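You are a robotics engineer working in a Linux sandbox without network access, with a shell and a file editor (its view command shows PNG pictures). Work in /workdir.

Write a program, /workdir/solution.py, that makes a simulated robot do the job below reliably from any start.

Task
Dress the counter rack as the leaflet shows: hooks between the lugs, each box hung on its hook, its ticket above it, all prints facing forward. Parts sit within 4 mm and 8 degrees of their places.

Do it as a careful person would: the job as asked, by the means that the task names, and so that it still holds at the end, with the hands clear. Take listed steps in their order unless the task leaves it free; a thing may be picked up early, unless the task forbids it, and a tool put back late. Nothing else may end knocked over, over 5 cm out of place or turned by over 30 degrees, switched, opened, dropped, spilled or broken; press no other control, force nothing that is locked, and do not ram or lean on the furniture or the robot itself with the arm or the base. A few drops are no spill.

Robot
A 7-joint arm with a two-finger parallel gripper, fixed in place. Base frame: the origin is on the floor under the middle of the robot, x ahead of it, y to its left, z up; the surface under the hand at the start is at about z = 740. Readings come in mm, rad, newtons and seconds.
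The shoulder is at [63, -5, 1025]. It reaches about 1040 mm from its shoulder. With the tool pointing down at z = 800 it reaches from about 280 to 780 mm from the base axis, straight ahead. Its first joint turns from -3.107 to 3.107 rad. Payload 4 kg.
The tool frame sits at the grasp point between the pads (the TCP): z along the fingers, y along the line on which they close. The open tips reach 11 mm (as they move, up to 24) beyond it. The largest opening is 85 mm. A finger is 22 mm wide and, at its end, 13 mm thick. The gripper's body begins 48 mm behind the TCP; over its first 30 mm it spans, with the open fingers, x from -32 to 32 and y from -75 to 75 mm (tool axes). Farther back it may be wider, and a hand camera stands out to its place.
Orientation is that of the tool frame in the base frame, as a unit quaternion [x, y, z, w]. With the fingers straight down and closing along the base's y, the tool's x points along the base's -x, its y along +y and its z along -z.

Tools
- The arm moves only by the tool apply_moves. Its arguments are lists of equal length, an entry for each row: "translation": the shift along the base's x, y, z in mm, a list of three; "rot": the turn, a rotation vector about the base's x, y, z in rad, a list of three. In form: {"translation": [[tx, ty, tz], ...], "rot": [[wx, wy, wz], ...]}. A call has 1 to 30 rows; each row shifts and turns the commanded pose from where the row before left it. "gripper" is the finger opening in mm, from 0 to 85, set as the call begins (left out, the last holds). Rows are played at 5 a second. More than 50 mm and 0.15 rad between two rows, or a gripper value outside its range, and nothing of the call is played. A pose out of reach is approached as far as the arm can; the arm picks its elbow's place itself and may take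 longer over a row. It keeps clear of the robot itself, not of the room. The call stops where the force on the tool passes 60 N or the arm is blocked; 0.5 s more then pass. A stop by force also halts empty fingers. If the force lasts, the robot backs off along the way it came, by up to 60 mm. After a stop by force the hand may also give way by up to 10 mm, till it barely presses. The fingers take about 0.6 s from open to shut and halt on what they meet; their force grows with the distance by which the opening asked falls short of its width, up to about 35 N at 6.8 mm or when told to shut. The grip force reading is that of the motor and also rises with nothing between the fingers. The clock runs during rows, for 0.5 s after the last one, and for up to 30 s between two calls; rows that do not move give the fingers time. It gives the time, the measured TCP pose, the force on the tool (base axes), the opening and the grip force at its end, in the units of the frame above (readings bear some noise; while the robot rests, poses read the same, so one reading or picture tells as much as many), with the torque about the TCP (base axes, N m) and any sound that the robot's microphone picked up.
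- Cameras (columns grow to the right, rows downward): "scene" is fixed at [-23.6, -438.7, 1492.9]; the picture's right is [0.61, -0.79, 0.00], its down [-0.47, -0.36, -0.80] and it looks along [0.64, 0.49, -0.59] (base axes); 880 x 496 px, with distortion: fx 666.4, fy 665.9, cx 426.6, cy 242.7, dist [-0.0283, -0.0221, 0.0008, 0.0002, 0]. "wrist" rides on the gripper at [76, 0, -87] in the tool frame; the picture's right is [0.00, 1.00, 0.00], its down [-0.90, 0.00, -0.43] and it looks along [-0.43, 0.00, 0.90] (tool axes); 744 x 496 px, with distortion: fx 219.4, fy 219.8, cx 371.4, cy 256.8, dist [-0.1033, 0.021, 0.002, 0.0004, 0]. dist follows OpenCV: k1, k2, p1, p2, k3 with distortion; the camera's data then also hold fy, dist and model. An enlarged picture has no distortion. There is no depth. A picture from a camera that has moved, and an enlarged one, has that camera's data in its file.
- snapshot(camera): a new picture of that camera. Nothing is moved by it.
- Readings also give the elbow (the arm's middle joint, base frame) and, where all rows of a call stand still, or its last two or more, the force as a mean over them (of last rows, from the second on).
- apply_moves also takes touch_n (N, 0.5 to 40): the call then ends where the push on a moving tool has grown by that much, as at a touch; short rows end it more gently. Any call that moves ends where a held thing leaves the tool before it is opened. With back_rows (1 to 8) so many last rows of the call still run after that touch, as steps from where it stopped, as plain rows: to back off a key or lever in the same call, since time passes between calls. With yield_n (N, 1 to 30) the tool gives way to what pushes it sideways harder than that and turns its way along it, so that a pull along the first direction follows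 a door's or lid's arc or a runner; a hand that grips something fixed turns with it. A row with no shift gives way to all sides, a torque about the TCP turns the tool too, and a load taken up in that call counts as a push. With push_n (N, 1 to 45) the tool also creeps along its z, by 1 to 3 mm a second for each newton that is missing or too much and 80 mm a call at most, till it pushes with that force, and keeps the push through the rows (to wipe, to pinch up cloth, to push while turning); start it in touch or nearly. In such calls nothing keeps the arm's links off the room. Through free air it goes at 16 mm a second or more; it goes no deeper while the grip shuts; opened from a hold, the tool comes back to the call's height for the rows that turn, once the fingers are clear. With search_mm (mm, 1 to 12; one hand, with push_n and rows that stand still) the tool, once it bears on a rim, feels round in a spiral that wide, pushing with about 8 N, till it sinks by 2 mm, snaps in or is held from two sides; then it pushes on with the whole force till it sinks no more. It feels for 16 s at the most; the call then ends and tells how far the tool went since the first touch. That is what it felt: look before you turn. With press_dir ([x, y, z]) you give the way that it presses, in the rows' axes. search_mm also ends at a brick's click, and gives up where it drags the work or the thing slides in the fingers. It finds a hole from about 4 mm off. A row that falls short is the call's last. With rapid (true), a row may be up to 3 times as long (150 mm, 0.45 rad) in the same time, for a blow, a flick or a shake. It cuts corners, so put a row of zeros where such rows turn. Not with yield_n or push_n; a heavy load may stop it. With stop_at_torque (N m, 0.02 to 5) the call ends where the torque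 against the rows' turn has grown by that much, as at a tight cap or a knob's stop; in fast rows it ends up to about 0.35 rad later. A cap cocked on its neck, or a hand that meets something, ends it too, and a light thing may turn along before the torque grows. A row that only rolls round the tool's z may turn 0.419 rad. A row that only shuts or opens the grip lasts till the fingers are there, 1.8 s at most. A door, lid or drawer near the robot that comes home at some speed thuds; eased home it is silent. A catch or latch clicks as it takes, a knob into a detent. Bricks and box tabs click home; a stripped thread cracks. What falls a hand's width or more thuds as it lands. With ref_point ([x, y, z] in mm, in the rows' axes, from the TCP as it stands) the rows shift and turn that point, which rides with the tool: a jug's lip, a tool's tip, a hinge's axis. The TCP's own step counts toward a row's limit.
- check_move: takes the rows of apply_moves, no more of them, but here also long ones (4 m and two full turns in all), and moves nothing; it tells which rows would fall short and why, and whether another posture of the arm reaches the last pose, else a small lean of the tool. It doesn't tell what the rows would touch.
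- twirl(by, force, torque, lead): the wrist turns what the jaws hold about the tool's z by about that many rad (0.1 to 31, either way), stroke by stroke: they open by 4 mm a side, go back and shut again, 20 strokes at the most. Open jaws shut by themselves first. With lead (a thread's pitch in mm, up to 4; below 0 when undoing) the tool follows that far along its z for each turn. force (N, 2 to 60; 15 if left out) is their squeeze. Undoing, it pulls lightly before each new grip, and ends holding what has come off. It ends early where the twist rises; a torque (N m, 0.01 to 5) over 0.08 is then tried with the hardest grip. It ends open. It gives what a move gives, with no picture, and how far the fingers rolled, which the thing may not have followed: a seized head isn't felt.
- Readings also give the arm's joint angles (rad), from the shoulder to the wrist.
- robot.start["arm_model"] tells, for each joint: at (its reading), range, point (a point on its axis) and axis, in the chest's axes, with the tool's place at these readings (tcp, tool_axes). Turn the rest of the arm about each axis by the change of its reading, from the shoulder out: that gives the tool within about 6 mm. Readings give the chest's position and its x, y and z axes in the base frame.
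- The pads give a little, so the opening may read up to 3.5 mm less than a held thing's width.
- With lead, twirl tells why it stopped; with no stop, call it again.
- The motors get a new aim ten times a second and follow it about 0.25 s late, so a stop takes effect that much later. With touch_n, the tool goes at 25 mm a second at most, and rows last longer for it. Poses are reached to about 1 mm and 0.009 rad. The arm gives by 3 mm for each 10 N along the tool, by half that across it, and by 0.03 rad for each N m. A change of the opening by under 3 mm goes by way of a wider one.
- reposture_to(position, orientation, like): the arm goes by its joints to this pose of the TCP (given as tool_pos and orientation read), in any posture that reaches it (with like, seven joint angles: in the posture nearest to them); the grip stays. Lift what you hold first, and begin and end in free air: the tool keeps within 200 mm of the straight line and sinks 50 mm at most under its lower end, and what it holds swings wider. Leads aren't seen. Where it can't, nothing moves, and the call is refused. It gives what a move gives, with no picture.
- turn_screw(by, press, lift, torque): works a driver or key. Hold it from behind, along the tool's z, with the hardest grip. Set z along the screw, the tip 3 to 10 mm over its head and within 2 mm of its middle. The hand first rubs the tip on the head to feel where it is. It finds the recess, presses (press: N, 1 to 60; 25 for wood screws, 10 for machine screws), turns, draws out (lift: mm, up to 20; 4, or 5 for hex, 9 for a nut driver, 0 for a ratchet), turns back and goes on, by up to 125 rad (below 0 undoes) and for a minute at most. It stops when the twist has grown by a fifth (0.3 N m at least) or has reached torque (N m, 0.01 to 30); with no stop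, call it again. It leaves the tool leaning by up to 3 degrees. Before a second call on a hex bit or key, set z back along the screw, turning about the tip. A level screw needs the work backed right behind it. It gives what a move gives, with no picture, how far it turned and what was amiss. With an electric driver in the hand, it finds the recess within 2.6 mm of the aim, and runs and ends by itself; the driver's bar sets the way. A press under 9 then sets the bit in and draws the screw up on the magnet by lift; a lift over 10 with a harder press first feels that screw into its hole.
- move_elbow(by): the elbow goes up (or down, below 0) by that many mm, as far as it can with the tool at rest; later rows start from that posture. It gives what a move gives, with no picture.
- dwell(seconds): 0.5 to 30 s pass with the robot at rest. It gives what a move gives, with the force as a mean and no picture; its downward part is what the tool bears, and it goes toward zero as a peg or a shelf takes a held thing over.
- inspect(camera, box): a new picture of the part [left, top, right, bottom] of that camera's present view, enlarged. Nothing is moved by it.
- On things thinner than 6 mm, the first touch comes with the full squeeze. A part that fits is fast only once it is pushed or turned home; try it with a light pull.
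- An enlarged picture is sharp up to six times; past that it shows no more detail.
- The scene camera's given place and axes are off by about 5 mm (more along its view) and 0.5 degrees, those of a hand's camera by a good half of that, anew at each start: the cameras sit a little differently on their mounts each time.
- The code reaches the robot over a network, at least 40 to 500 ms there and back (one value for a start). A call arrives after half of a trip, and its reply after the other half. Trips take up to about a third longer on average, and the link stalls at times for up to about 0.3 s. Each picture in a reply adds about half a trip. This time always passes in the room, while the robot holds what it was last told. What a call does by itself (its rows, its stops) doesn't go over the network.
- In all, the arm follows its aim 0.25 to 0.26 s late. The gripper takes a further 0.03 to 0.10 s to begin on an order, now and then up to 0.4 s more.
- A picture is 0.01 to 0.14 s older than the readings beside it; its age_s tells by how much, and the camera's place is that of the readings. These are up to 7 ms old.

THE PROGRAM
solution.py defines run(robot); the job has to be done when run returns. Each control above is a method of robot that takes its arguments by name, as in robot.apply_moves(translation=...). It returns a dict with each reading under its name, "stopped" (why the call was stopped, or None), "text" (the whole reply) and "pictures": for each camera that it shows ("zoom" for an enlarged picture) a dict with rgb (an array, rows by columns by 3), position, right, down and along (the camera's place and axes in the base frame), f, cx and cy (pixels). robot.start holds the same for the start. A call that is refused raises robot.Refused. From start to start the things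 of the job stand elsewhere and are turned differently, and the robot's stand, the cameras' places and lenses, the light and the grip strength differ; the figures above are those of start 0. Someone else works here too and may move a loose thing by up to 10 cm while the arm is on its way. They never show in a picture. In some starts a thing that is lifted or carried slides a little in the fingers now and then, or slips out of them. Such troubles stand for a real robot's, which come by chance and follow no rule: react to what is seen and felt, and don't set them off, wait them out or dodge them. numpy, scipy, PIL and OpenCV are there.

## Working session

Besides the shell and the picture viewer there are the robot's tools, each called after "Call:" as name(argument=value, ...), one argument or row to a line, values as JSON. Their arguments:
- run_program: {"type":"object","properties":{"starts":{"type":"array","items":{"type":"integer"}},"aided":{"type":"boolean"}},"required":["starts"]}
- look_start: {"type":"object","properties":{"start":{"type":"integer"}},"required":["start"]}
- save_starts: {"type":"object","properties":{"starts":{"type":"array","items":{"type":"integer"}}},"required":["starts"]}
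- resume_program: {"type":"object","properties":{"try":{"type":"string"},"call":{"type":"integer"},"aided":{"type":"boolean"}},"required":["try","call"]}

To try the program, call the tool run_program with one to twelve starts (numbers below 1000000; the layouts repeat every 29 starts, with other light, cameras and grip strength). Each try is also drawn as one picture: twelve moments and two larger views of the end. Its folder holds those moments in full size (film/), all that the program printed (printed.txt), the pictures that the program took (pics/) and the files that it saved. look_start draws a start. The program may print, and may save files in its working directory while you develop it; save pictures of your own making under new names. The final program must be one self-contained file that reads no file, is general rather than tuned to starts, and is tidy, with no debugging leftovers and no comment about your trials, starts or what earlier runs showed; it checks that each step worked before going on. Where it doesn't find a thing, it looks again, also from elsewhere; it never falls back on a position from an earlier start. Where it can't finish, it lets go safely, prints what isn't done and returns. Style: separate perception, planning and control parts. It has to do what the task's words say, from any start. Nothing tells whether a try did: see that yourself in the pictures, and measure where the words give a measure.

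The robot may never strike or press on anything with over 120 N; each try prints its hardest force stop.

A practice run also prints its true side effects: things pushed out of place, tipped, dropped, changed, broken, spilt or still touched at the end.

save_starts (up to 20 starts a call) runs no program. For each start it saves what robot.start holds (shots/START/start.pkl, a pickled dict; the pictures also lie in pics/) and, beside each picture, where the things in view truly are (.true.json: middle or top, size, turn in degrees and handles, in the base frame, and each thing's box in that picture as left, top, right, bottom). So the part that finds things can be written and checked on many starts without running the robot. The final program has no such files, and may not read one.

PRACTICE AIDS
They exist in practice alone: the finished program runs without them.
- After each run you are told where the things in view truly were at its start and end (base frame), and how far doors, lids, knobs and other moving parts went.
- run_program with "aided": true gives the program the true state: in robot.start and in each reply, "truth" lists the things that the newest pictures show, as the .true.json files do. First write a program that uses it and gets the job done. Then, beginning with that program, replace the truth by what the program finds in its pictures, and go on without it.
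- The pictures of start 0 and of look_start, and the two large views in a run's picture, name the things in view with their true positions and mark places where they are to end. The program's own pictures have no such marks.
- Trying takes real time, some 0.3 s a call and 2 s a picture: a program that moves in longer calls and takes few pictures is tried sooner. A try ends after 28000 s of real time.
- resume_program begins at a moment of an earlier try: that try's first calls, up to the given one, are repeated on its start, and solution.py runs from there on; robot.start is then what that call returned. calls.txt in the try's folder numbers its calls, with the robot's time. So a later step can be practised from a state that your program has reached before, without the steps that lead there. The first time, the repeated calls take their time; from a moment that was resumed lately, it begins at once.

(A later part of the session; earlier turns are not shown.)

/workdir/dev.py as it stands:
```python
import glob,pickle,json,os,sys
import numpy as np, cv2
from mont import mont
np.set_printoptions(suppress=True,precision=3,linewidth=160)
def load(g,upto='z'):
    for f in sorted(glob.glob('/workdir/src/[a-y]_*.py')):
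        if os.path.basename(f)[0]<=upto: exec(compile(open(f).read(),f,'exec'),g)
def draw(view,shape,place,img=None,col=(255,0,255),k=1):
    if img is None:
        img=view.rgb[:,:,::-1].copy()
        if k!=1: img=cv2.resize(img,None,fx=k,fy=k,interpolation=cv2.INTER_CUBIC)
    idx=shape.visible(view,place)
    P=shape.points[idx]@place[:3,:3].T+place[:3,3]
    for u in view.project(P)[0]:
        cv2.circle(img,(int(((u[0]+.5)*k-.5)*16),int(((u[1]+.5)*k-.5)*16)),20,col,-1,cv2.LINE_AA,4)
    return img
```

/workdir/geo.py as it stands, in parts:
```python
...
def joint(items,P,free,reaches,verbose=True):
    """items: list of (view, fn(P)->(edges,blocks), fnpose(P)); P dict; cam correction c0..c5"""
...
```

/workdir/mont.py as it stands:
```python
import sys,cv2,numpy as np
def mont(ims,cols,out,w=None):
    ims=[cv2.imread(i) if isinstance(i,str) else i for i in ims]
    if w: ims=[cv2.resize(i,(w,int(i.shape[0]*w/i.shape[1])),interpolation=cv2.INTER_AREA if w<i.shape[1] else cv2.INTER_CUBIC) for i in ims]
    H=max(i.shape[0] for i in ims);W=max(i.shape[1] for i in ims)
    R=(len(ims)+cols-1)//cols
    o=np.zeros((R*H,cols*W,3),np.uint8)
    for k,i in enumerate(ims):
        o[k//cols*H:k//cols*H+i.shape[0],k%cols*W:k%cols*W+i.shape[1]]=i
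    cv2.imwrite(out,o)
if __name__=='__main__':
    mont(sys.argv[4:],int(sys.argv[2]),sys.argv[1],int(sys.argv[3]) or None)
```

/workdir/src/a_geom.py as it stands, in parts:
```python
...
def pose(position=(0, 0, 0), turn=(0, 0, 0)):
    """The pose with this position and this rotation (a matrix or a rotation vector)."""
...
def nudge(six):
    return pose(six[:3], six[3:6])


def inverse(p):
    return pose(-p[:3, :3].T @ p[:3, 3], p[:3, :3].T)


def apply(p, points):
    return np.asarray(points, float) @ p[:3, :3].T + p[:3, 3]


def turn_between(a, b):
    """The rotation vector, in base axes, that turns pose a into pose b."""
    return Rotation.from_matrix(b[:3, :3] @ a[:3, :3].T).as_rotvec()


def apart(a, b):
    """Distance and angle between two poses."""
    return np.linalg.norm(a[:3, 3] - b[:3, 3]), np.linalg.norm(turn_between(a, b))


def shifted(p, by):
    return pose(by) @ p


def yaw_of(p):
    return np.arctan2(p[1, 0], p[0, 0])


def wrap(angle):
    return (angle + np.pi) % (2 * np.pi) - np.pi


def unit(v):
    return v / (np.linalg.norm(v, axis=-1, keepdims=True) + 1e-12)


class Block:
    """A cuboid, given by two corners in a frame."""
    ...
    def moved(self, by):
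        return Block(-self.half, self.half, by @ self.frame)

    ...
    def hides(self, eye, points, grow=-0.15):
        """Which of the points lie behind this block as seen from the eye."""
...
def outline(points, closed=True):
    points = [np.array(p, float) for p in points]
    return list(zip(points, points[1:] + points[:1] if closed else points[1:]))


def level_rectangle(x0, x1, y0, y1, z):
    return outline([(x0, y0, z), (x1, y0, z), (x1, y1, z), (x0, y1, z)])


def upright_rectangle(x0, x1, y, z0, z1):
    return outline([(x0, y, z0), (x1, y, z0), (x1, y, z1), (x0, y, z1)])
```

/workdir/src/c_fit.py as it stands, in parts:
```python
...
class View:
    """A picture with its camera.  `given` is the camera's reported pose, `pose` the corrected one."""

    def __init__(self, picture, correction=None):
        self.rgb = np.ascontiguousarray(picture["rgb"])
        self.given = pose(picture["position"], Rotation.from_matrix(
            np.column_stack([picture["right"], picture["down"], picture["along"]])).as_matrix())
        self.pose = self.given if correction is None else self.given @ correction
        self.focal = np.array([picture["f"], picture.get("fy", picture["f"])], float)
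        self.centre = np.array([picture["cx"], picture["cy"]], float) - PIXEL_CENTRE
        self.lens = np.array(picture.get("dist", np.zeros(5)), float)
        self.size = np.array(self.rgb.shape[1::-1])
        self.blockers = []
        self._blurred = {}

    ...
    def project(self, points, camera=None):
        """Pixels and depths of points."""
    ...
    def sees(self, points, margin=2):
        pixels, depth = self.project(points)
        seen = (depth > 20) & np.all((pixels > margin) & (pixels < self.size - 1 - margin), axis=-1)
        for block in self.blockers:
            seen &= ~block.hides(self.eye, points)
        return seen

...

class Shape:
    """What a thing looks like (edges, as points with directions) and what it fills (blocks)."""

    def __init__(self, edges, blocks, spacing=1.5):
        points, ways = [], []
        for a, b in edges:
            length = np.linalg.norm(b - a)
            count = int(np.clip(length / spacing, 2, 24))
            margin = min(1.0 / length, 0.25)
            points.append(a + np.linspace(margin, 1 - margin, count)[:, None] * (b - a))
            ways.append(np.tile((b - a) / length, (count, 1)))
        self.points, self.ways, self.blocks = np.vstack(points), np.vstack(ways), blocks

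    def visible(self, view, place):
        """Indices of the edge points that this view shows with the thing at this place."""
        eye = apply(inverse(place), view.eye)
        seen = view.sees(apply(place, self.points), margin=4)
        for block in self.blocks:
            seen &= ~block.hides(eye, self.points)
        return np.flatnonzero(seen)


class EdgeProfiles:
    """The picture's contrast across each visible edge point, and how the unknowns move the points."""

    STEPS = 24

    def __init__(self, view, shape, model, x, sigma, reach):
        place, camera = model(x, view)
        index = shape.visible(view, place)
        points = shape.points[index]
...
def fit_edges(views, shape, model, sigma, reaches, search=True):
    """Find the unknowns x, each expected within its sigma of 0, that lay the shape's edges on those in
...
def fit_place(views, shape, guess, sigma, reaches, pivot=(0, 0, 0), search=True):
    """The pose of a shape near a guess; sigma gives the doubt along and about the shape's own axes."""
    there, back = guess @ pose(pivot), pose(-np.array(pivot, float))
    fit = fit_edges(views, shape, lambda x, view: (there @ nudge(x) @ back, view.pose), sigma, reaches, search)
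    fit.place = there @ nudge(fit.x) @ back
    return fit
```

View /workdir/tmp/a.png

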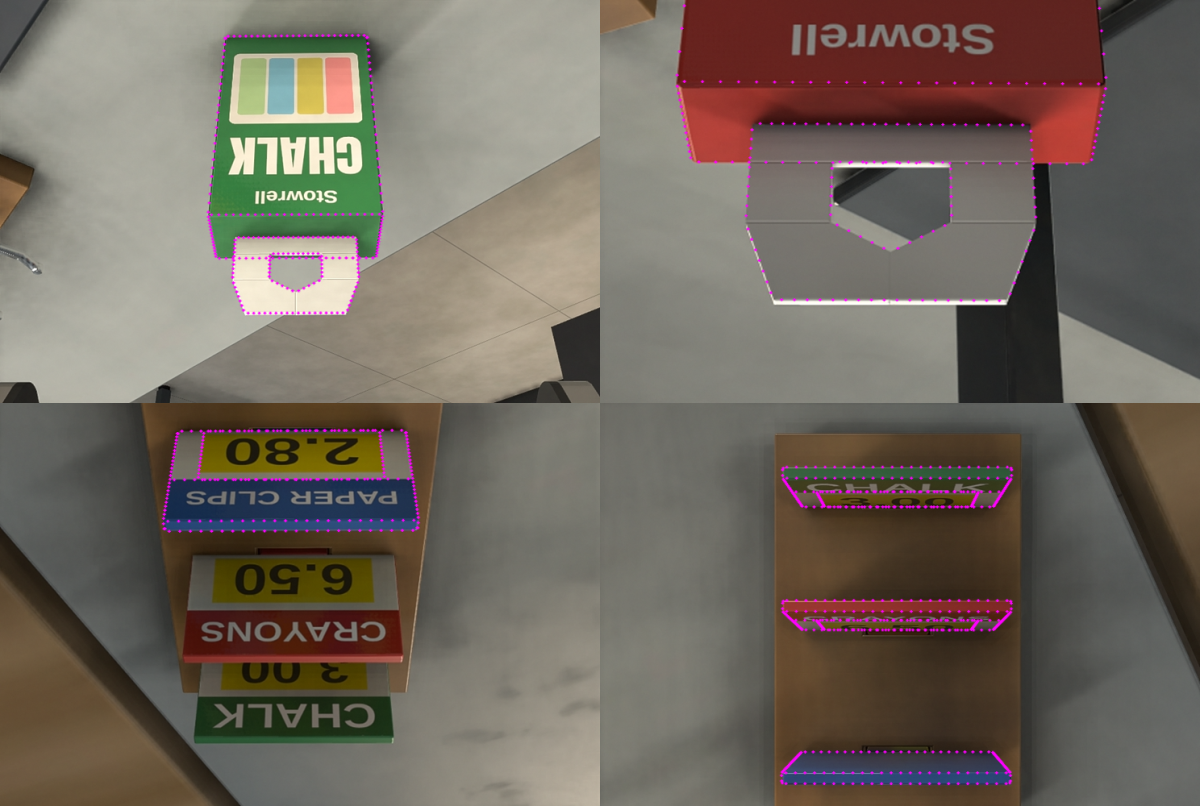

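```bash
cd /workdir; cat > meas8.py <<'E'
from geo import *
L=pickle.load(open('runs/007_start0/log.pkl','rb'))
cf={'c0':3,'c1':3,'c2':3,'c3':.006,'c4':.006,'c5':.006}
ids=[6,8,9,10,12,13,15,16]
for fs in (1e-6,.01):
    V=[View(l['pic']) for l in L]
    P=pickle.load(open('tmp/P.pkl','rb')); P.update(cf=0,lw=100.15,pitch=90,px=143)
    fr={**cf,'cf':fs,'rx':3,'ry':3,'ra':.02,**{k:2 for k in 'l0 l1 bt b0 th z0 z1 pw pz gt go gb gz'.split()}}
    P=joint([(V[i],rack,place('r')) for i in ids],P,fr,[2,1.5,1,1])
E
python3 meas8.py
cat > src/b_shapes.py <<'E'


# ======================================================================================
# The things.  In each one's frame x points to the right, y to the back and z up.
# ======================================================================================

PIXEL_CENTRE = 0.0
TABLE_Z = 740.0
ORDER = ("red", "green", "blue")            # the leaflet's order, from left to right

# Rack: origin on the table, under the middle of the bar.
BASE_TOP, BAR_TOP, LUG_TOP, PITCH = 7.5, 185.5, 191.0, 90.0
LABEL = (-100.15, 100.15, -83.1, -52.8)
# Hook: origin in the middle of the head's underside, where it rests on a bar.
HEAD_WIDTH, HEAD_DEPTH, HEAD_TOP, HOLDER_TOP = 26.0, 14.4, 17.0, 56.0
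PRONG_Z, PRONG_BEND, PRONG_TIP = -27.0, -59.0, (0.0, -68.0, -22.6)
# Box: origin in the middle of its top face, under the tab.
BOX_SIZES = {"red": (54.0, 18.0, 88.0), "green": (50.0, 22.0, 80.0), "blue": (52.0, 22.0, 62.0)}
TAB_TOP, HOLE_MIDDLE, HANGS_BELOW, HANGS_AHEAD = 26.0, 11.5, 17.0, 36.5
# Ticket: origin in the middle of the card's lower edge, above the tongue.
CARD_WIDTH, CARD_DEPTH, CARD_TOP, TONGUE_WIDTH, TONGUE, TICKET_STANDS = 54.0, 2.6, 36.0, 16.0, 14.0, 19.0


class Shape:
    """What a thing looks like (edge points, by faces) and what it fills (blocks).  A face is a normal
    and a list of edges; it counts in a picture only when it is not seen at a grazing angle."""

    def __init__(self, faces, blocks, spacing=1.5):
        edges = {}
        for normal, lines in faces:
            for a, b in lines:
                key = tuple(sorted([tuple(np.round(a, 2)), tuple(np.round(b, 2))]))
                edges.setdefault(key, []).append(normal)
        points, ways, normals = [], [], []
        for ends, facing in edges.items():
            a, b = np.array(ends)
            length = np.linalg.norm(b - a)
            count = int(np.clip(length / spacing, 2, 24))
            margin = min(1.0 / length, 0.25)
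            points.append(a + np.linspace(margin, 1 - margin, count)[:, None] * (b - a))
            ways.append(np.tile((b - a) / length, (count, 1)))
            normals.append(np.tile([facing[0], facing[-1]], (count, 1, 1)))
        self.points, self.ways, self.normals = np.vstack(points), np.vstack(ways), np.vstack(normals)
        self.blocks = blocks

    def visible(self, view, place):
        """Indices of the edge points that this view shows with the thing at this place."""
        eye = apply(inverse(place), view.eye)
        seen = view.sees(apply(place, self.points), margin=4)
        seen &= np.einsum("nkj,nj->nk", self.normals, unit(eye - self.points)).max(axis=1) > 0.17
        for block in self.blocks:
            seen &= ~block.hides(eye, self.points)
        return np.flatnonzero(seen)


def faces_of(block):
    corners, edges, faces = block.frame[:3, 3], block.edges(), []
    for axis, sign in itertools.product(range(3), (-1, 1)):
        normal = sign * block.frame[:3, axis]
        faces.append((normal, [e for e in edges if min((p - corners) @ normal for p in e) > 0]))
    return faces


FRONT, BACK = np.array([0.0, -1, 0]), np.array([0.0, 1, 0])


def rack_shape():
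    base = Block((-154.5, -89.7, 0), (154.5, 44.7, BASE_TOP))
    bar = Block((-135, -3, BAR_TOP - 20), (135, 3, BAR_TOP))
    posts = [Block((x - 7.7, -7.7, BASE_TOP), (x + 7.7, 7.7, LUG_TOP - 0.3)) for x in (-143, 143)]
    faces = [(UP, level_rectangle(*LABEL, BASE_TOP)), faces_of(base)[5]] + faces_of(bar)[2:]
    faces += [face for post in posts for face in faces_of(post)]
    for x, side in itertools.product((-PITCH, 0, PITCH), (-1, 1)):
        faces.append((UP, level_rectangle(x + 16 * side, x + 20 * side, -3, 3, LUG_TOP)))
    return Shape(faces, [base, bar] + posts)


def seat_shape():
    """The bar and the two lugs around one hook's place, in the frame of a hook that sits there."""
    lugs = [(UP, level_rectangle(16 * s, 20 * s, -3, 3, LUG_TOP - BAR_TOP)) for s in (-1, 1)]
    rims = [(UP, [(np.array([a, y, 0.0]), np.array([b, y, 0.0]))])
            for a, b in ((-45, -22), (-13, 13), (22, 45)) for y in (-3, 3)]
    return Shape(lugs + rims, [], spacing=1.0)


def hook_shape():
    w, d = HEAD_WIDTH / 2, HEAD_DEPTH / 2
    head = Block((-w, -d, 0), (w, d, HEAD_TOP))
    plates = [Block((-w, -d, -34), (w, -4, 0)), Block((-w, 4, -18), (w, d, 0))]
    faces = faces_of(head) + [(UP, level_rectangle(-9.55, 9.55, -2.2, 2.2, HEAD_TOP)),
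                              (FRONT, upright_rectangle(-w, w, -d, -34, 0)),
                              (BACK, upright_rectangle(-w, w, d, -18, 0))]
    for x in (-1.9, 1.9):
        faces.append((UP, [(np.array([x, -12, PRONG_Z]), np.array([x, PRONG_BEND, PRONG_Z]))]))
    prong = Block((-1.5, PRONG_TIP[1] - 2, PRONG_Z - 2), (1.5, -d, PRONG_Z + 1))
    return Shape(faces, [head] + plates + [prong])


def box_shape(colour):
    width, depth, height = BOX_SIZES[colour]
    body = Block((-width / 2, -depth / 2, -height), (width / 2, depth / 2, 0))
    rim = [(-18, 0), (18, 0), (18, 15), (14, TAB_TOP), (-14, TAB_TOP), (-18, 15)]
    hole = [(-7.5, 6), (7.5, 6), (7.5, 15), (0, 19.3), (-7.5, 15)]
    faces = faces_of(body) + [(UP, level_rectangle(-14, 14, -0.7, 0.7, TAB_TOP)[::2])]
    for normal in (FRONT, BACK):
        faces += [(normal, outline([(x, 0.7 * normal[1], z) for x, z in line])) for line in (rim, hole)]
    tab = [Block((-18, -0.7, 0), (18, 0.7, 6)), Block((-14, -0.7, 19.3), (14, 0.7, TAB_TOP))]
    tab += [Block((7.5 * s, -0.7, 6), (17 * s, 0.7, 19)) for s in (-1, 1)]
    return Shape(faces, [body] + tab, spacing=2.0)


def ticket_shape():
    w, d = CARD_WIDTH / 2, CARD_DEPTH / 2
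    card = Block((-w, -d, 0), (w, d, CARD_TOP))
    tongue = Block((-TONGUE_WIDTH / 2, -d, -TONGUE), (TONGUE_WIDTH / 2, d, 0))
    band = [(np.array([-w, -d, 20.5]), np.array([w, -d, 20.5]))]
    return Shape(faces_of(card) + [(FRONT, band)], [card, tongue], spacing=2.0)


RACK, SEAT, HOOK, TICKET = rack_shape(), seat_shape(), hook_shape(), ticket_shape()
LABEL_ONLY = Shape([(UP, level_rectangle(*LABEL, BASE_TOP))], [])
BOXES = {colour: box_shape(colour) for colour in ORDER}


def tip_reach(gap):
    """How far the finger tips reach beyond the TCP at this opening."""
    return 24.0 - 13.0 * (max(gap - 7, 0) / 78.0) ** 2.2


def hand_blocks(gap):
    """The hand, in the tool frame: fingers first, then links, body, cameras and wrist."""
    g, tip = gap / 2, tip_reach(gap)
    blocks = [Block((-11, s * g, tip - 39), (11, s * (g + 13), tip)) for s in (-1, 1)]
    blocks += [Block((-19, s * max(g - 3, 0), -48), (19, s * (g + 33), tip - 39)) for s in (-1, 1)]
    return blocks + [Block((-34, -max(g + 33, 64), -90), (34, max(g + 33, 64), -48)),
                     Block((40, -23, -125), (100, 23, -76)),
                     Block((-46, -46, -330), (46, 46, -90)),
                     Block((40, -48, -205), (85, 48, -140))]
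E
python3 - <<'E'
s=open('/workdir/src/c_fit.py').read()
a=s.index('class Shape:'); b=s.index('class EdgeProfiles')
open('/workdir/oldshape.py','w').write(s[a:b])
open('/workdir/src/c_fit.py','w').write(s[:a]+s[b:])
E
echo "exec(open('oldshape.py').read())" >> geo.py
cat > src/k_arm.py <<'E'


# ======================================================================================
# Planning: the arm's postures
# ======================================================================================

def tool_turn(heading, tilt):
    """The tool's rotation with the fingers leaning by tilt toward heading, the camera on that side."""
    c, s, ct, st = np.cos(heading), np.sin(heading), np.cos(tilt), np.sin(tilt)
    x, z = np.array([c * ct, s * ct, st]), np.array([c * st, s * st, -ct])
    return np.column_stack([x, np.cross(z, x), z])


class Kinematics:
    def __init__(self, start):
        model = start["arm_model"]
        chest = pose(start["chest position"], np.array(start["chest axes"]).T)
        self.at = np.array(model["at"])
        self.low, self.high = np.array(model["range"]).T
        self.points = apply(chest, model["point"])
        self.axes = unit(np.array(model["axis"]) @ chest[:3, :3].T)
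        self.tool = chest @ pose(model["tcp"], np.array(model["tool_axes"]).T)
        self.shoulder = np.array([*self.points[0, :2], self.points[1, 2]])

    def forward(self, joints):
        """The tool's pose, its Jacobian and a point on each joint's axis."""
        turn, shift = np.eye(3), np.zeros(3)
        points, axes = np.empty((7, 3)), np.empty((7, 3))
        for i in range(7):
            points[i], axes[i] = turn @ self.points[i] + shift, turn @ self.axes[i]
            turn = turn @ cv2.Rodrigues(self.axes[i] * (joints[i] - self.at[i]))[0]
            shift = points[i] - turn @ self.points[i]
        tool = pose(shift, turn) @ self.tool
        return tool, np.vstack([np.cross(axes, tool[:3, 3] - points).T / 300, axes.T]), points

    def solve(self, goal, joints, free=(0, 1, 2, 3, 4, 5, 6)):
        """Joint angles near the given ones that put the tool at the goal, or None."""
        joints, free = np.array(joints, float), list(free)
        for _ in range(30):
            tool, jacobian, _ = self.forward(joints)
            miss = np.r_[(goal[:3, 3] - tool[:3, 3]) / 300, turn_between(tool, goal)]
            if miss @ miss < 4e-6:
                return joints
            j = jacobian[:, free]
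            change = j.T @ np.linalg.solve(j @ j.T + (1e-4 + 0.02 * min(miss @ miss, 1)) * np.eye(6), miss)
            joints[free] += change * min(1, 0.5 / np.abs(change).max())
            joints[3] = max(joints[3], 0.02)
        return None

    def strain(self, joints):
        """How awkward a posture is: near a joint's end, near a singular wrist, or with the elbow aside."""
        room = np.minimum(joints - self.low, self.high - joints)
        if room.min() < 0.06 or joints[3] < 0.3:
            return np.inf
        return (0.5 * joints[2] ** 2 + 8 * np.sum(np.maximum(0, 0.4 - room) ** 2)
                + 8 * max(0, 0.35 - abs(joints[5])) ** 2 + 3 * max(0, 0.75 - joints[3]) ** 2)

    def posture(self, goals):
        """The easiest posture for the first of these poses from which the others can be followed.
        Gives its strain and its joint angles; the strain is infinite where there is none."""
        goal = goals[0]
        bearing = np.arctan2(*(goal[:3, 3] - self.shoulder)[1::-1]) * np.sign(self.axes[0, 2])
        upright = np.array([bearing, 0.6, 0, 1.3, 0, 1.2, 0])
        tool, jacobian, _ = self.forward(upright)
        x = tool[:3, :3].T @ goal[:3, 0]
        upright[6] = np.sign(jacobian[3:, 6] @ tool[:3, 2]) * np.arctan2(x[1], x[0])
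        upright = self.solve(goal, upright, (0, 1, 3, 4, 5, 6))
        best = (np.inf, None)
        for swivel in () if upright is None else (0, 0.3, -0.3, 0.6, -0.6, 0.9, -0.9):
            if 0.5 * swivel ** 2 >= best[0]:
                break
            first = self.solve(goal, np.r_[upright[:2], swivel, upright[3:]], (0, 1, 3, 4, 5, 6))
            if first is None:
                continue
            joints = first = wrap(first)
            worst = self.strain(first)
            for later in goals[1:]:
                if worst < best[0]:
                    joints = self.solve(later, joints)
                    worst = np.inf if joints is None else max(worst, self.strain(joints))
            if worst < best[0]:
                best = (worst, first)
        return best
E
cat > src/m_control.py <<'E'


# ======================================================================================
# Control: moving the arm and taking pictures
# ======================================================================================

class Trouble(Exception):
    """A step did not go as planned."""


class Arm:
    def __init__(self, robot):
        self.robot = robot
        self.kinematics = Kinematics(robot.start)
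        self._read(robot.start)
        first = View(robot.start["pictures"]["wrist"])
        self.lens = first
        self.mounts = [inverse(self.tool) @ first.given]
        self.correction = np.eye(4)
        self.zoom_error = 0.0

    def _read(self, reply):
        self.tool = pose(reply["tool_pos"], Rotation.from_quat(reply["orientation"]).as_matrix())
        self.joints = np.array(reply["joint angles"])
        self.gap = reply["finger_gap"]
        self.force = np.array(reply.get("mean force", reply["contact_force"]))
        self.stopped = reply["stopped"]
        self.reply = reply  # DEV
        return reply

    @property
    def mount(self):
        """The hand camera's reported pose in the tool frame, averaged over the pictures so far."""
        mounts = np.array(self.mounts)
        return pose(mounts[:, :3, 3].mean(axis=0), Rotation.from_matrix(mounts[:, :3, :3]).mean().as_matrix())

    @property
    def camera(self):
        """The hand camera's corrected pose in the tool frame."""
        return self.mount @ self.correction

    def move(self, *goals, speed=150.0, **options):
        """Go through these poses on straight lines; true if the way was not cut short."""
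        shifts, turns, at = [], [], self.tool
        for goal in goals:
            shift, turn = goal[:3, 3] - at[:3, 3], turn_between(at, goal)
            rows = max(1, int(np.ceil(max(np.linalg.norm(shift) * 5 / speed, np.linalg.norm(turn) / 0.13))))
            shifts += [(shift / rows).tolist()] * rows
            turns += [(turn / rows).tolist()] * rows
            at = goal
        for i in range(0, len(shifts), 30):
            self._read(self.robot.apply_moves(translation=shifts[i:i + 30], rot=turns[i:i + 30], **options))
            note("move", self, goals[-1], options)  # DEV
            if self.stopped:
                return False
        distance, angle = apart(self.tool, goals[-1])
        return distance < 6 and angle < 0.04

    def settle(self, goal, within=0.35):
        """Take out what is left of the distance to a goal in free air."""
        for _ in range(5):
            distance, angle = apart(self.tool, goal)
            if distance < within and angle < 0.004:
                break
            self.move(goal, speed=60)

    def grip(self, gap):
        still = [[0.0, 0.0, 0.0]] * 3
        self._read(self.robot.apply_moves(translation=still, rot=still, gripper=float(gap)))
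        note("grip", self, self.tool, gap)  # DEV

    def rest(self, seconds=0.5):
        self._read(self.robot.dwell(seconds=seconds))

    def swing(self, goal, joints):
        """Go by the joints to a pose in the given posture."""
        try:
            self._read(self.robot.reposture_to(position=goal[:3, 3].tolist(), like=joints.tolist(),
                                               orientation=Rotation.from_matrix(goal[:3, :3]).as_quat().tolist()))
        except self.robot.Refused as refusal:
            raise Trouble(f"the arm cannot swing there: {refusal}")
        note("swing", self, goal, joints.round(2))  # DEV

    def picture(self, points=None, margin=0.0):
        """A picture from the hand camera: all of its view, or enlarged around these points."""
        if points is None:
            picture = self.robot.snapshot(camera="wrist")["pictures"]["wrist"]
        else:
            pixels, depth = self.lens.project(points, self.tool @ self.camera)
            extra = margin * self.lens.focal[0] / max(np.median(depth), 50)
            low, high = pixels.min(axis=0) - extra, pixels.max(axis=0) + extra
            half = np.minimum(np.maximum((high - low) / 2, self.lens.size / 12), self.lens.size / 2)
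            middle = np.clip((low + high) / 2, half, self.lens.size - half)
            box = [int(round(v)) for v in (*(middle - half), *(middle + half))]
            picture = self.robot.inspect(camera="wrist", box=box)["pictures"]["zoom"]
        view = View(picture, self.correction, self.zoom_error)
        self.mounts.append(inverse(self.tool) @ view.given)
        view.tool = view.given @ inverse(self.mount)
        view.blockers = [block.moved(view.tool) for block in hand_blocks(self.gap)[:5]]
        keep_picture(view, picture, self)  # DEV
        return view
E
sed -i 's/def __init__(self, picture, correction=None):/def __init__(self, picture, correction=None, zoom_error=0.0):/; s/picture.get("fy", picture\["f"\])\], float)$/picture.get("fy", picture["f"])], float) * (1 + zoom_error)/' src/c_fit.py
cat > src/z_dev.py <<'E'


import pickle, time
np.set_printoptions(suppress=True, precision=2, linewidth=200)
LOG = open("log.txt", "w")
COUNT = [0]
def log(*a):
    print(*a, file=LOG, flush=True)
def note(kind, arm, goal, extra):
    r = arm.reply
    log(f"    {kind} t={r['t']} at {arm.tool[:3,3]} miss {arm.tool[:3,3]-goal[:3,3]} {np.linalg.norm(turn_between(arm.tool,goal)):.3f} F {arm.force} gap {arm.gap} {extra or '' if isinstance(extra,dict) else extra} {arm.stopped or ''}",
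        *[l for l in r['text'].split('\n') if l.split(':')[0] not in ('t','tool_pos','orientation','contact_force','mean force','wrist_torque','finger_gap','grasp_force','joint angles','elbow','chest position','chest axes',"joints allow a turn about the tool's z of") and l!=arm.stopped and not l.startswith('stopped')])
def keep_picture(view, picture, arm):
    COUNT[0] += 1
    view.number = COUNT[0]
    log(f"    picture {COUNT[0]} f={picture['f']}")
    p = dict(picture); p['rgb'] = cv2.imencode('.jpg', picture['rgb'], [cv2.IMWRITE_JPEG_QUALITY, 97, cv2.IMWRITE_JPEG_SAMPLING_FACTOR, cv2.IMWRITE_JPEG_SAMPLING_FACTOR_444])[1]
    with open("views.pkl", "ab") as f:
        pickle.dump(dict(n=COUNT[0], pic=p, correction=arm.correction, zoom_error=arm.zoom_error, tool=getattr(view,'tool',None), gap=arm.gap, truth=arm.reply.get('truth')), f)
def show(tag, view, shape, fit):
    place = getattr(fit, 'place', fit)
    log(f"  {tag} pic {getattr(view,'number',0)} at {place[:3,3]} rot {np.degrees(Rotation.from_matrix(place[:3,:3]).as_euler('xyz'))}", *([f"support {fit.support:.2f} n {fit.count} x {fit.x[:3]} {np.degrees(fit.x[3:6])}"] if hasattr(fit,'place') else []))
    img = view.rgb[:, :, ::-1].copy()
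    for u in view.project(apply(place, shape.points[shape.visible(view, place)]))[0]:
        cv2.circle(img, (int(u[0] * 16), int(u[1] * 16)), 20, (255, 0, 255), -1, cv2.LINE_AA, 4)
    cv2.putText(img, f"{getattr(view,'number',0)} {tag}", (5, 25), 0, 0.9, (0, 255, 255), 2)
    cv2.imwrite(f"o{getattr(view,'number',0):03d}_{tag.replace(' ','_')}.jpg", img)
E
cat > exp1.py <<'E'

def truth(arm, name):
    return [t for t in TRUTH if t['name'] == name]
def tpose(t, local):
    return pose(t['centre'], [0, 0, np.radians(t['yaw'])]) @ pose(local)
SAFE = 1040
def travel(arm, goals, safe=SAFE):
    g = goals[0]; up = g.copy(); up[2, 3] = max(g[2, 3], safe)
    strain, joints = arm.kinematics.posture([up] + list(goals))
    if joints is None: raise Trouble('no posture')
    if arm.tool[2, 3] < safe - 5:
        a = arm.tool.copy(); a[2, 3] = safe; arm.move(a)
    arm.swing(up, joints)
    if up[2, 3] > g[2, 3]: arm.move(g)
def pts(shape, place): return apply(place, np.vstack([b.corners() for b in shape.blocks]))
def look_from(arm, point, heading, tilt, distance, aside=0.0):
    R = tool_turn(heading, tilt); eye = np.array(point) + distance * UP + aside * np.array([np.cos(heading), np.sin(heading), 0])
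    return pose(eye - R @ arm.camera[:3, 3], R)
def calibrate(arm, rack):
    views = []; h = yaw_of(rack) + np.pi / 2
    for turn, y in ((-1.4, -90), (1.4, -90), (0, -10)):
        for back in (0, 40, 80, 120):
            g = look_from(arm, apply(rack, (0, y - back, BAR_TOP)), h + turn, 0.35, 190)
            if arm.kinematics.posture([g])[1] is not None: break
        travel(arm, [g], 1000); arm.rest()
        views.append(arm.picture(apply(rack, [(x, yy, z) for x in (-115, 115) for yy, z in ((-90, 0), (0, 190))]), 10))
    base = [v.focal.copy() for v in views]
    for shape, reaches in ((LABEL_ONLY, (12, 6, 3)), (RACK, (2.5, 1.5, 1.2))):
        c0, r0 = arm.correction, rack
        def model(x, view):
            return r0 @ nudge([x[6], x[7], x[8], 0, 0, x[9]]), view.given @ c0 @ nudge(x)
        f = fit_edges(views, shape, model, [3, 3, 3, .005, .005, .005, 3, 3, .3, .02], reaches, search=False)
        rack = model(f.x, views[0])[0]; arm.correction = c0 @ nudge(f.x)
        for v in views: v.pose = v.given @ arm.correction
        log('calib', arm.correction[:3, 3], turn_between(np.eye(4), arm.correction) * 1000, f.support, rack[:3, 3], np.degrees(yaw_of(rack)))
    for v in views: show('rack', v, RACK, rack)
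    return rack
def held(arm, shape, hand, tag, pivot, extra=None, margin=10):
    arm.rest()
    P = pts(shape, arm.tool @ hand)
    v = arm.picture(P if extra is None else np.vstack([P, extra]), margin)
    f = fit_place([v], shape, v.tool @ hand, [.5, 2, 2, .05, .02, .02], (5, 2.5, 1.2, 1), pivot); show(tag, v, shape, f)
    return inverse(v.tool) @ f.place, v
def grasp_pose(tilt, point):
    return pose(point, tool_turn(np.pi / 2, tilt))
def pick(arm, shape, place, grasp, width, tag, sigma, pivot):
    g = place @ grasp
    above = shifted(g, 60 * UP)
    travel(arm, [above, g]); arm.grip(min(85, width + 18)); arm.rest()
    v = arm.picture(pts(shape, place), 12)
    f = fit_place([v], shape, place, sigma, (5, 2.5, 1.2, 1), pivot); show(tag + ' before', v, shape, f)
    place = f.place; flat = pose(place[:3, 3], [0, 0, yaw_of(place)]); g = flat @ grasp
    arm.move(shifted(g, 30 * UP)); arm.move(g, speed=50); arm.settle(g, .6)
    hand = inverse(arm.tool) @ place
    arm.grip(0); arm.grip(0)
    arm.move(shifted(arm.tool, 50 * UP), speed=50)
    return held(arm, shape, hand, tag + ' lifted', pivot)[0]
def run(robot):
    global TRUTH
    arm = Arm(robot); TRUTH = list(robot.start['truth'])
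    hooks = sorted(truth(arm, 'display hook'), key=lambda t: t['centre'][1])
    c = np.mean([t['centre'] for t in TRUTH if 'box' in t['name']], 0)
    if not truth(arm, 'counter rack'):
        travel(arm, [pose([*(c[:2] * 1.0), 1100], tool_turn(np.arctan2(c[1], c[0]), .4))]); TRUTH += [t for t in robot.snapshot(camera='wrist')['truth'] if t['name'] == 'counter rack']
    rack = calibrate(arm, tpose(truth(arm, 'counter rack')[0], (0, 22.5, -95)))
    tilt = np.radians(22)
    seats = [rack @ pose((x, 0, BAR_TOP)) for x in (-PITCH, 0, PITCH)]
    for i, seat in enumerate(seats):
        R = tool_turn(np.pi / 2, tilt); grasp = pose(np.array([0, 0, 8.5]) - R[:, 2] * tip_reach(26) - R[:, 0] * 1, R)
        hand = pick(arm, HOOK, tpose(hooks[i], (0, 31.8, 9)), grasp, 26, f'hook{i}', [2, 2, .3, .01, .005, .02], (0, 0, 17))
        at = lambda *d: seat @ pose(d) @ inverse(hand)
        travel(arm, [at(0, -2, 45), at(0, 0, 0)])
        hand, v = held(arm, HOOK, hand, f'hook{i} over', (0, 0, 17), apply(seat, [(-25, 0, 0), (25, 0, 0)]), 4)
        v.blockers += [b.moved(v.tool @ hand) for b in HOOK.blocks]
        f = fit_place([v], SEAT, seat, [.7, .7, .1, .001, .001, .002], (2, 1.2, 1)); show('seat', v, SEAT, f)
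        arm.move(at(0, -2, 24), speed=40, touch_n=4); arm.settle(at(0, 0, 23))
        arm.move(at(0, 0, -1.5), speed=10, touch_n=4); log('  hook at', (inverse(seat) @ arm.tool @ hand)[:3, 3])
        arm.grip(45); arm.move(shifted(arm.tool, 45 * UP), speed=80); arm.rest()
        v = arm.picture(pts(HOOK, seat), 8); f = fit_place([v], HOOK, seat, [1, 1, .3, .03, .01, .02], (3, 1.5, 1), (0, 0, 0)); show(f'hook{i} done', v, HOOK, f)
        seats[i] = f.place
    for seat, colour, name in zip(seats, ORDER, ('crayon box', 'chalk box', 'paper clip box')):
        t = truth(arm, name)[0]; w, d, h = BOX_SIZES[colour]; shape = BOXES[colour]
        try:
            hand = pick(arm, shape, tpose(t, (0, 0, (h + 26) / 2 - 26)), grasp_pose(tilt, (0, -2, -9)), w + 4, colour, [2, 2, .3, .003, .003, .03], (0, 0, 0))
        except Trouble as e:
            log(e); continue
        at = lambda y, z: pose(apply(seat, (0, y, z)), rack[:3, :3]) @ inverse(hand)
        travel(arm, [at(-82, PRONG_TIP[2] - HOLE_MIDDLE), at(-36, -40)], 1060)
        hand, v = held(arm, shape, hand, f'{colour} ahead', (0, 0, 0), margin=10)
        arm.settle(at(-78, PRONG_TIP[2] - HOLE_MIDDLE), .8)
        arm.move(at(-67, PRONG_TIP[2] - HOLE_MIDDLE), at(-57, PRONG_Z - HOLE_MIDDLE), at(-HANGS_AHEAD, PRONG_Z - HOLE_MIDDLE), speed=20, touch_n=3)
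        arm.move(at(-HANGS_AHEAD, PRONG_Z - HANGS_BELOW + .7), speed=20)
        held(arm, shape, hand, f'{colour} on', (0, 0, 0))
        arm.grip(w + 16); arm.move(arm.tool @ pose((0, 0, -70)), speed=80); arm.rest(1)
        g = pose(apply(seat, (0, -HANGS_AHEAD, PRONG_Z - HANGS_BELOW)), rack[:3, :3])
        v = arm.picture(pts(shape, g), 8); show(f'{colour} done', v, shape, fit_place([v], shape, g, [1, 2, .5, .03, .03, .05], (4, 2, 1), (0, 0, 17)))
    tickets = sorted(truth(arm, 'hook ticket'), key=lambda t: np.hypot(*t['centre'][:2]))
    for seat, t in zip(seats, (tickets[1], tickets[2], tickets[0])):
        tilt = np.radians(25)
        hand = pick(arm, TICKET, tpose(t, (0, 0, -11)), grasp_pose(tilt, (0, -3, 28)), 54, 'ticket', [2, 2, .3, .05, .005, .02], (0, 0, 0))
        at = lambda *d: seat @ pose(d) @ inverse(hand)
        travel(arm, [at(0, 0, HEAD_TOP + TONGUE + 8), at(0, 0, 17)], 1060)
        hand, v = held(arm, TICKET, hand, 'ticket over', (0, 0, 28), pts(HOOK, seat)[:8], 4)
        v.blockers += [b.moved(v.tool @ hand) for b in TICKET.blocks]
        f = fit_place([v], HOOK, seat, [1, 1, .1, .02, .005, .01], (2, 1.2, 1)); show('slot', v, HOOK, f); seat = f.place
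        arm.settle(at(0, 0, HEAD_TOP + TONGUE + 2))
        held(arm, TICKET, hand, 'ticket near', (0, 0, 28), pts(HOOK, seat)[:8], 4)
        arm.move(at(0, 0, HEAD_TOP - 1), speed=8, touch_n=3); log('  ticket at', (inverse(seat) @ arm.tool @ hand)[:3, 3])
        arm.grip(72); arm.move(shifted(arm.tool, 50 * UP), speed=80); arm.rest()
        g = seat @ pose((0, 0, HEAD_TOP))
        v = arm.picture(pts(TICKET, g), 8); show('ticket done', v, TICKET, fit_place([v], TICKET, g, [1, 1, 1, .05, .02, .03], (4, 2, 1)))
    for h, t in ((0, .9), (-.6, .8)):
        R = tool_turn(yaw_of(rack) + np.pi / 2 + h, t); g = pose(apply(rack, (0, -30, 170)) - R @ (40, 0, 170), R)
        travel(arm, [g], 1060); arm.rest(); show('end', arm.picture(pts(RACK, rack), 10), LABEL_ONLY, rack)
E
cat src/[a-y]_*.py src/z_dev.py exp1.py > solution.py; python3 -c "exec(open('solution.py').read())"; rm -f log.txt
```

```text
med res [0.5, 0.78, 0.6, 1.02, 1.21, 0.57, 0.72, 0.75]
{'c0': 2.48, 'c1': -1.6, 'c2': 2.34, 'c3': -0.0014, 'c4': -0.005, 'c5': 0.0036, 'cf': -0.0, 'rx': 691.32, 'ry': 44.85, 'ra': -1.5718, 'l0': -82.97, 'l1': -52.7, 'bt': 8.29, 'b0': -89.88, 'th': 2.86, 'z0': 165.79, 'z1': 185.29, 'pw': 7.57, 'pz': 190.74, 'gt': 15.97, 'go': 19.91, 'gb': 13.88, 'gz': 191.14}
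med res [0.49, 1.1, 0.88, 1.06, 1.14, 0.61, 0.62, 0.67]
{'c0': 2.43, 'c1': -1.78, 'c2': 3.17, 'c3': -0.002, 'c4': -0.0049, 'c5': 0.0035, 'cf': -0.0035, 'rx': 691.29, 'ry': 44.84, 'ra': -1.5716, 'l0': -82.98, 'l1': -52.71, 'bt': 8.36, 'b0': -89.81, 'th': 2.77, 'z0': 165.7, 'z1': 185.19, 'pw': 7.56, 'pz': 190.59, 'gt': 15.98, 'go': 19.92, 'gb': 13.85, 'gz': 191.0}
```

Call:
run_program(
  starts=[0],
  aided=true,
)

```text
start 0: the program ran to its end; ended at 413 s after 305 calls; force stops 0; side effects: none; picture: runs/009_start0/film.png
truly, at the start (base frame, mm): display hook middle [578.0, 370.0, 787.0], turned -86.0 degrees; crayon box middle [618.0, -196.0, 797.0], turned -47.0 degrees; hook ticket middle [733.0, -241.0, 770.0], turned -114.0 degrees; display hook middle [581.0, 316.0, 787.0], turned -86.0 degrees; chalk box middle [522.0, 117.0, 793.0], turned 42.0 degrees; hook ticket middle [763.0, -255.0, 770.0], turned -114.0 degrees; display hook middle [585.0, 262.0, 787.0], turned -86.0 degrees; paper clip box middle [448.0, -50.0, 784.0], turned -100.0 degrees; hook ticket middle [698.0, -226.0, 770.0], turned -114.0 degrees; hook holder middle [600.0, 317.0, 768.0], turned -86.0 degrees; number two tile middle [480.0, 527.0, 776.0], turned -90.0 degrees; number one tile middle [552.0, 553.0, 776.0], turned -90.0 degrees; number five tile middle [480.0, 579.0, 776.0], turned -90.0 degrees; number nine tile middle [552.0, 605.0, 776.0], turned -90.0 degrees; number three tile middle [480.0, 631.0, 776.0], turned -90.0 degrees; tile holder middle [516.0, 605.0, 750.0], turned -90.0 degrees
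truly, at the end (base frame, mm): display hook middle [659.0, -45.0, 915.0], turned -90.0 degrees; crayon box middle [657.0, 134.0, 849.0], turned -90.0 degrees; hook ticket middle [688.0, 134.0, 954.0], turned -90.0 degrees; display hook middle [659.0, 44.0, 915.0], turned -90.0 degrees; chalk box middle [657.0, 44.0, 853.0], turned -89.0 degrees; hook ticket middle [689.0, 44.0, 954.0], turned -90.0 degrees; display hook middle [659.0, 134.0, 915.0], turned -90.0 degrees; paper clip box middle [657.0, -45.0, 862.0], turned -91.0 degrees; hook ticket middle [689.0, -45.0, 954.0], turned -90.0 degrees; counter rack middle [669.0, 45.0, 835.0], turned -90.0 degrees; hook holder middle [600.0, 317.0, 768.0], turned -87.0 degrees
```

```bash
cd /workdir; d=runs/009_start0; grep -v '^    ' $d/log.txt | cut -c1-170; grep -E 'touch_n' $d/log.txt | cut -c1-220; python3 mont.py tmp/a.png 4 480 $d/o*hook1* $d/o*red* $(ls $d/o*ticket* | head -5) $d/o*end*
```

```text
calib [ 1.06 -1.16  3.63] [-0.07 -0.29  3.58] 1.0 [691.65  44.6  740.04] -90.01359867811841
calib [ 2.04 -1.84  2.69] [-1.9  -2.83  4.07] 0.9693617021276596 [691.61  44.55 740.03] -90.08108713848019
  rack pic 1 at [691.61  44.55 740.03] rot [  0.     0.   -90.08]
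  rack pic 2 at [691.61  44.55 740.03] rot [  0.     0.   -90.08]
  rack pic 3 at [691.61  44.55 740.03] rot [  0.     0.   -90.08]
  hook0 before pic 4 at [616.26 263.79 795.69] rot [  0.4   -0.07 -86.17] support 0.90 n 122 x [ 0.37 -0.61 -0.31] [ 0.4  -0.07 -0.17]
  hook0 lifted pic 5 at [616.22 263.25 841.82] rot [  1.46  -0.24 -86.44] support 0.85 n 198 x [-0.12 -0.96 -3.71] [ 0.96 -0.28 -0.28]
  hook0 over pic 6 at [690.3  134.37 970.43] rot [  2.01   0.03 -90.14] support 0.81 n 194 x [ 0.09 -0.24 -0.62] [ 2.02 -0.13 -0.14]
  seat pic 6 at [691.03 134.45 925.51] rot [  0.    -0.   -90.11] support 0.75 n 130 x [ 0.11 -0.71 -0.01] [ 0.   -0.   -0.03]
  hook at [ 0.6  -0.11  4.66]
  hook0 done pic 7 at [690.74 133.56 924.98] rot [  2.67  -0.39 -89.98] support 0.74 n 198 x [ 1.   -1.   -0.55] [ 2.67 -0.39  0.11]
  hook1 before pic 8 at [612.88 317.86 795.78] rot [  0.29   0.02 -85.82] support 0.85 n 124 x [ 0.37  0.05 -0.22] [0.29 0.02 0.18]
  hook1 lifted pic 9 at [612.47 317.27 843.39] rot [  1.45  -0.36 -86.99] support 0.86 n 161 x [-0.06 -0.45 -1.73] [ 1.15 -0.39 -1.21]
  hook1 over pic 10 at [689.68  43.97 971.57] rot [ -1.52   0.81 -89.8 ] support 0.80 n 127 x [0.27 0.59 0.51] [-1.38  0.55  0.16]
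  seat pic 10 at [690.66  44.64 925.51] rot [ -0.    -0.   -90.09] support 0.71 n 133 x [-0.09 -0.95 -0.02] [-0.   -0.   -0.01]
  hook at [ 0.86 -0.23  0.77]
  hook1 done pic 11 at [691.71  44.08 925.26] rot [  1.21   0.34 -90.38] support 0.84 n 122 x [ 0.47  0.1  -0.27] [ 1.21  0.33 -0.3 ]
  hook2 before pic 12 at [609.   371.39 795.79] rot [  0.42   0.06 -87.08] support 0.93 n 124 x [ 0.79 -0.9  -0.21] [ 0.42  0.05 -1.08]
  hook2 lifted pic 13 at [609.23 371.04 841.9 ] rot [  2.28  -0.33 -86.56] support 0.80 n 186 x [ 0.23 -0.8  -3.41] [ 2.11 -0.67  0.57]
  hook2 over pic 14 at [689.82 -45.55 973.01] rot [ -1.62   0.86 -90.46] support 0.71 n 144 x [0.29 0.73 1.72] [-1.76  1.05 -0.32]
  seat pic 14 at [691.17 -45.27 925.5 ] rot [ -0.     0.   -90.05] support 0.79 n 152 x [-0.18 -0.32 -0.03] [-0.    0.    0.03]
  hook at [ 0.1  -0.26 -0.12]
  hook2 done pic 15 at [691.59 -45.31 925.3 ] rot [  0.25   0.1  -90.47] support 0.80 n 122 x [-0.13  0.1  -0.23] [ 0.25  0.1  -0.39]
  red before pic 16 at [ 618.73 -196.38  827.5 ] rot [ -0.12  -0.08 -47.45] support 0.75 n 161 x [ 0.78  0.28 -0.5 ] [-0.12 -0.08 -0.45]
  red lifted pic 17 at [ 618.67 -196.73  876.64] rot [ -0.92  -0.03 -47.41] support 0.81 n 148 x [ 0.96 -0.01 -1.28] [-0.26  0.06 -0.  ]
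  red ahead pic 18 at [611.09 133.71 886.97] rot [  0.05   0.07 -90.03] support 0.77 n 149 x [ 0.02 -0.   -0.09] [ 0.05  0.02 -0.09]
  red on pic 19 at [656.43 132.82 880.61] rot [  1.12   0.28 -90.09] support 0.79 n 155 x [-0.03  0.05 -0.22] [ 1.02  0.21 -0.11]
  red done pic 20 at [656.97 133.79 879.11] rot [  0.56  -0.29 -90.02] support 0.95 n 94 x [-0.64  0.48 -0.22] [ 0.56 -0.29  0.07]
  green before pic 21 at [522.46 116.15 819.45] rot [-0.12 -0.1  42.4 ] support 0.83 n 163 x [-0.23 -0.94 -0.55] [-0.12 -0.1   0.4 ]
  green lifted pic 22 at [522.32 115.7  868.81] rot [ 0.39  0.59 42.49] support 0.77 n 154 x [-0.14  0.78 -0.53] [0.62 0.85 0.1 ]
  green ahead pic 23 at [610.18  43.81 890.29] rot [ -0.92  -0.56 -90.7 ] support 0.77 n 149 x [ 0.23 -0.3  -0.46] [-0.77 -0.62 -0.36]
  green on pic 24 at [656.43  44.6  881.57] rot [  0.68   0.17 -89.46] support 0.74 n 155 x [-0.04  0.2   0.12] [0.88 0.12 0.24]
  green done pic 25 at [656.96  44.2  878.77] rot [  0.12   0.24 -89.29] support 0.89 n 98 x [ 0.44  0.78 -1.73] [0.12 0.24 0.79]
  blue before pic 26 at [447.8  -50.56 801.46] rot [  0.1   -0.03 -99.78] support 0.68 n 163 x [ 0.58 -0.1  -0.54] [ 0.1  -0.03  0.22]
  blue lifted pic 27 at [447.96 -50.6  849.92] rot [ -0.02  -0.05 -99.26] support 0.77 n 162 x [ 0.55 -0.43 -1.01] [-0.37  0.08  0.48]
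  blue ahead pic 28 at [610.47 -44.66 891.32] rot [ -0.05  -0.11 -90.15] support 0.82 n 160 x [-0.04  0.01 -0.26] [ 0.07 -0.07  0.04]
  blue on pic 29 at [656.5  -45.17 883.45] rot [  1.07   0.09 -90.83] support 0.62 n 194 x [0.11 0.27 0.26] [ 0.74  0.11 -0.55]
  blue done pic 30 at [657.14 -45.18 879.17] rot [  0.48  -0.75 -90.54] support 0.96 n 98 x [ 0.02  1.73 -1.98] [ 0.47 -0.75 -0.46]
  ticket before pic 31 at [ 735.04 -242.69  758.79] rot [   2.18   -0.02 -114.18] support 0.63 n 84 x [ 0.71  2.55 -0.21] [ 2.18 -0.03 -0.18]
  ticket lifted pic 32 at [ 734.14 -243.41  805.61] rot [   1.68    0.33 -113.49] support 0.69 n 93 x [ 0.74 -1.57 -3.26] [-0.53  0.36  0.64]
  ticket over pic 33 at [686.87 134.19 965.25] rot [ -1.41  -0.25 -89.84] support 0.94 n 109 x [-1.24  0.08  1.52] [-4.19 -0.1  -0.14]
  slot pic 33 at [690.59 133.7  924.97] rot [  3.6   -0.16 -90.21] support 0.97 n 101 x [-0.15 -0.15 -0.  ] [ 0.93  0.22 -0.25]
  ticket near pic 34 at [687.86 134.15 957.55] rot [  4.05  -0.04 -89.64] support 0.94 n 112 x [-0.06 -0.01  0.2 ] [ 0.18 -0.04  0.06]
  ticket at [-1.29 -0.39 28.9 ]
  ticket done pic 35 at [689.54 133.52 942.04] rot [  8.02   0.04 -90.04] support 0.88 n 112 x [0.23 0.02 0.1 ] [4.42 0.21 0.15]
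  ticket before pic 36 at [ 763.75 -255.44  758.65] rot [   2.17   -0.12 -114.23] support 0.86 n 112 x [ 0.1   0.86 -0.35] [ 2.17 -0.13 -0.23]
  ticket lifted pic 37 at [ 765.01 -254.82  806.48] rot [   3.39    0.13 -114.18] support 0.90 n 112 x [-0.57 -0.05 -1.82] [1.29 0.21 0.08]
  ticket over pic 38 at [691.23  44.54 963.9 ] rot [  1.22   0.26 -90.13] support 0.92 n 97 x [-0.04  0.05  0.26] [-0.01 -0.25 -0.06]
  slot pic 38 at [690.62  43.84 925.15] rot [  3.23   0.09 -89.88] support 0.87 n 143 x [ 0.24 -1.09 -0.09] [ 2.01 -0.23  0.5 ]
  ticket near pic 39 at [689.07  43.43 958.01] rot [  3.54  -0.18 -89.78] support 0.92 n 97 x [-0.03 -0.02 -0.1 ] [ 0.11 -0.1   0.04]
  ticket at [ 0.54 -0.55 15.9 ]
  ticket done pic 40 at [689.5   43.89 941.96] rot [  3.58   0.08 -90.26] support 0.91 n 112 x [-0.08 -0.17 -0.15] [ 0.35 -0.03 -0.38]
  ticket before pic 41 at [ 698.29 -225.9   758.42] rot [   3.07    0.03 -114.12] support 1.00 n 112 x [-0.21  0.23 -0.58] [ 3.07  0.03 -0.12]
  ticket lifted pic 42 at [ 698.17 -225.87  807.88] rot [   3.07   -0.05 -114.06] support 0.94 n 112 x [ 0.2  -0.18 -1.45] [ 0.05 -0.15 -0.01]
  ticket over pic 43 at [692.09 -46.63 964.83] rot [  0.2   -0.04 -90.3 ] support 0.95 n 112 x [ 0.05 -0.    0.02] [-0.03 -0.1  -0.08]
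  slot pic 43 at [690.75 -45.31 925.26] rot [  3.43   0.32 -90.35] support 0.81 n 141 x [-0.   -0.84 -0.04] [3.19 0.22 0.12]
  ticket near pic 44 at [688.72 -45.2  957.1 ] rot [  3.46   0.36 -90.33] support 0.92 n 112 x [ 0.03 -0.01 -0.11] [ 0.05  0.09 -0.03]
  ticket at [-0.24 -0.76 15.71]
  ticket done pic 45 at [689.45 -45.12 942.12] rot [  3.35   0.11 -90.1 ] support 0.94 n 112 x [-0.27 -0.29 -0.1 ] [-0.08 -0.19  0.25]
  end pic 46 at [691.61  44.55 740.03] rot [  0.     0.   -90.08]
  end pic 47 at [691.61  44.55 740.03] rot [  0.     0.   -90.08]
    move t=59.8 at [681.9 133.8 984.3] miss [-0.38 -0.58 -0.05] 0.004 F [-0.1  0.   0. ] gap 25.9 {'touch_n': 4} 
    move t=66.8 at [684.1 133.8 965. ] miss [-0.18 -0.57  6.15] 0.003 F [-1.4  0.2 -0.6] gap 25.9 {'touch_n': 4} stopped in row 11: the force on the tool changed by as much as was asked; the commanded pose now lies on th
    move t=96.1 at [679.9  45.  980.1] miss [-0.29  0.2  -0.87] 0.003 F [-0.1  0.2  0.5] gap 26.0 {'touch_n': 4} 
    move t=103.3 at [681.8  44.  957.7] miss [-0.39 -0.8   2.23] 0.006 F [-4.6  0.8  0.4] gap 26.0 {'touch_n': 4} 
    move t=136.9 at [680.3 -44.7 980.8] miss [ 0.3   0.16 -0.03] 0.007 F [0.9 0.3 0.3] gap 25.7 {'touch_n': 4} 
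    move t=144.3 at [681.7 -45.1 956.7] miss [-0.3  -0.24  1.37] 0.005 F [-3.4 -0.7  0.1] gap 25.7 {'touch_n': 4} 
    move t=187.9 at [655.1 134.1 877.6] miss [0.81 0.63 0.52] 0.007 F [ 1.  -0.6 -0.9] gap 53.0 {'touch_n': 3} 
    move t=235.5 at [653.6  45.6 877.9] miss [ 0.36  0.82 -0.43] 0.010 F [ 0.1  0.5 -0.9] gap 49.0 {'touch_n': 3} 
    move t=276.4 at [619.7 -44.1 883.5] miss [-34.05   0.8    4.25] 0.005 F [-1.3  0.7  0.1] gap 51.3 {'touch_n': 3} stopped in row 4: the force on the tool changed by as much as was asked; the commanded pose now lies on
    move t=319.0 at [685.3 135.3 983.4] miss [-1.45  1.21 12.82] 0.009 F [-0.3 -0.2  0.4] gap 54.2 {'touch_n': 3} stopped in row 5: the force on the tool changed by as much as was asked; the commanded pose now lies on th
    move t=358.4 at [686.6  43.3 971. ] miss [-0.52 -0.61 -0.13] 0.009 F [ 0.6 -0.4 -0.3] gap 53.8 {'touch_n': 3} 
    move t=389.9 at [685.5 -45.1 970. ] miss [-0.74  0.27 -0.33] 0.001 F [0.8 0.1 1.1] gap 54.4 {'touch_n': 3} 
```

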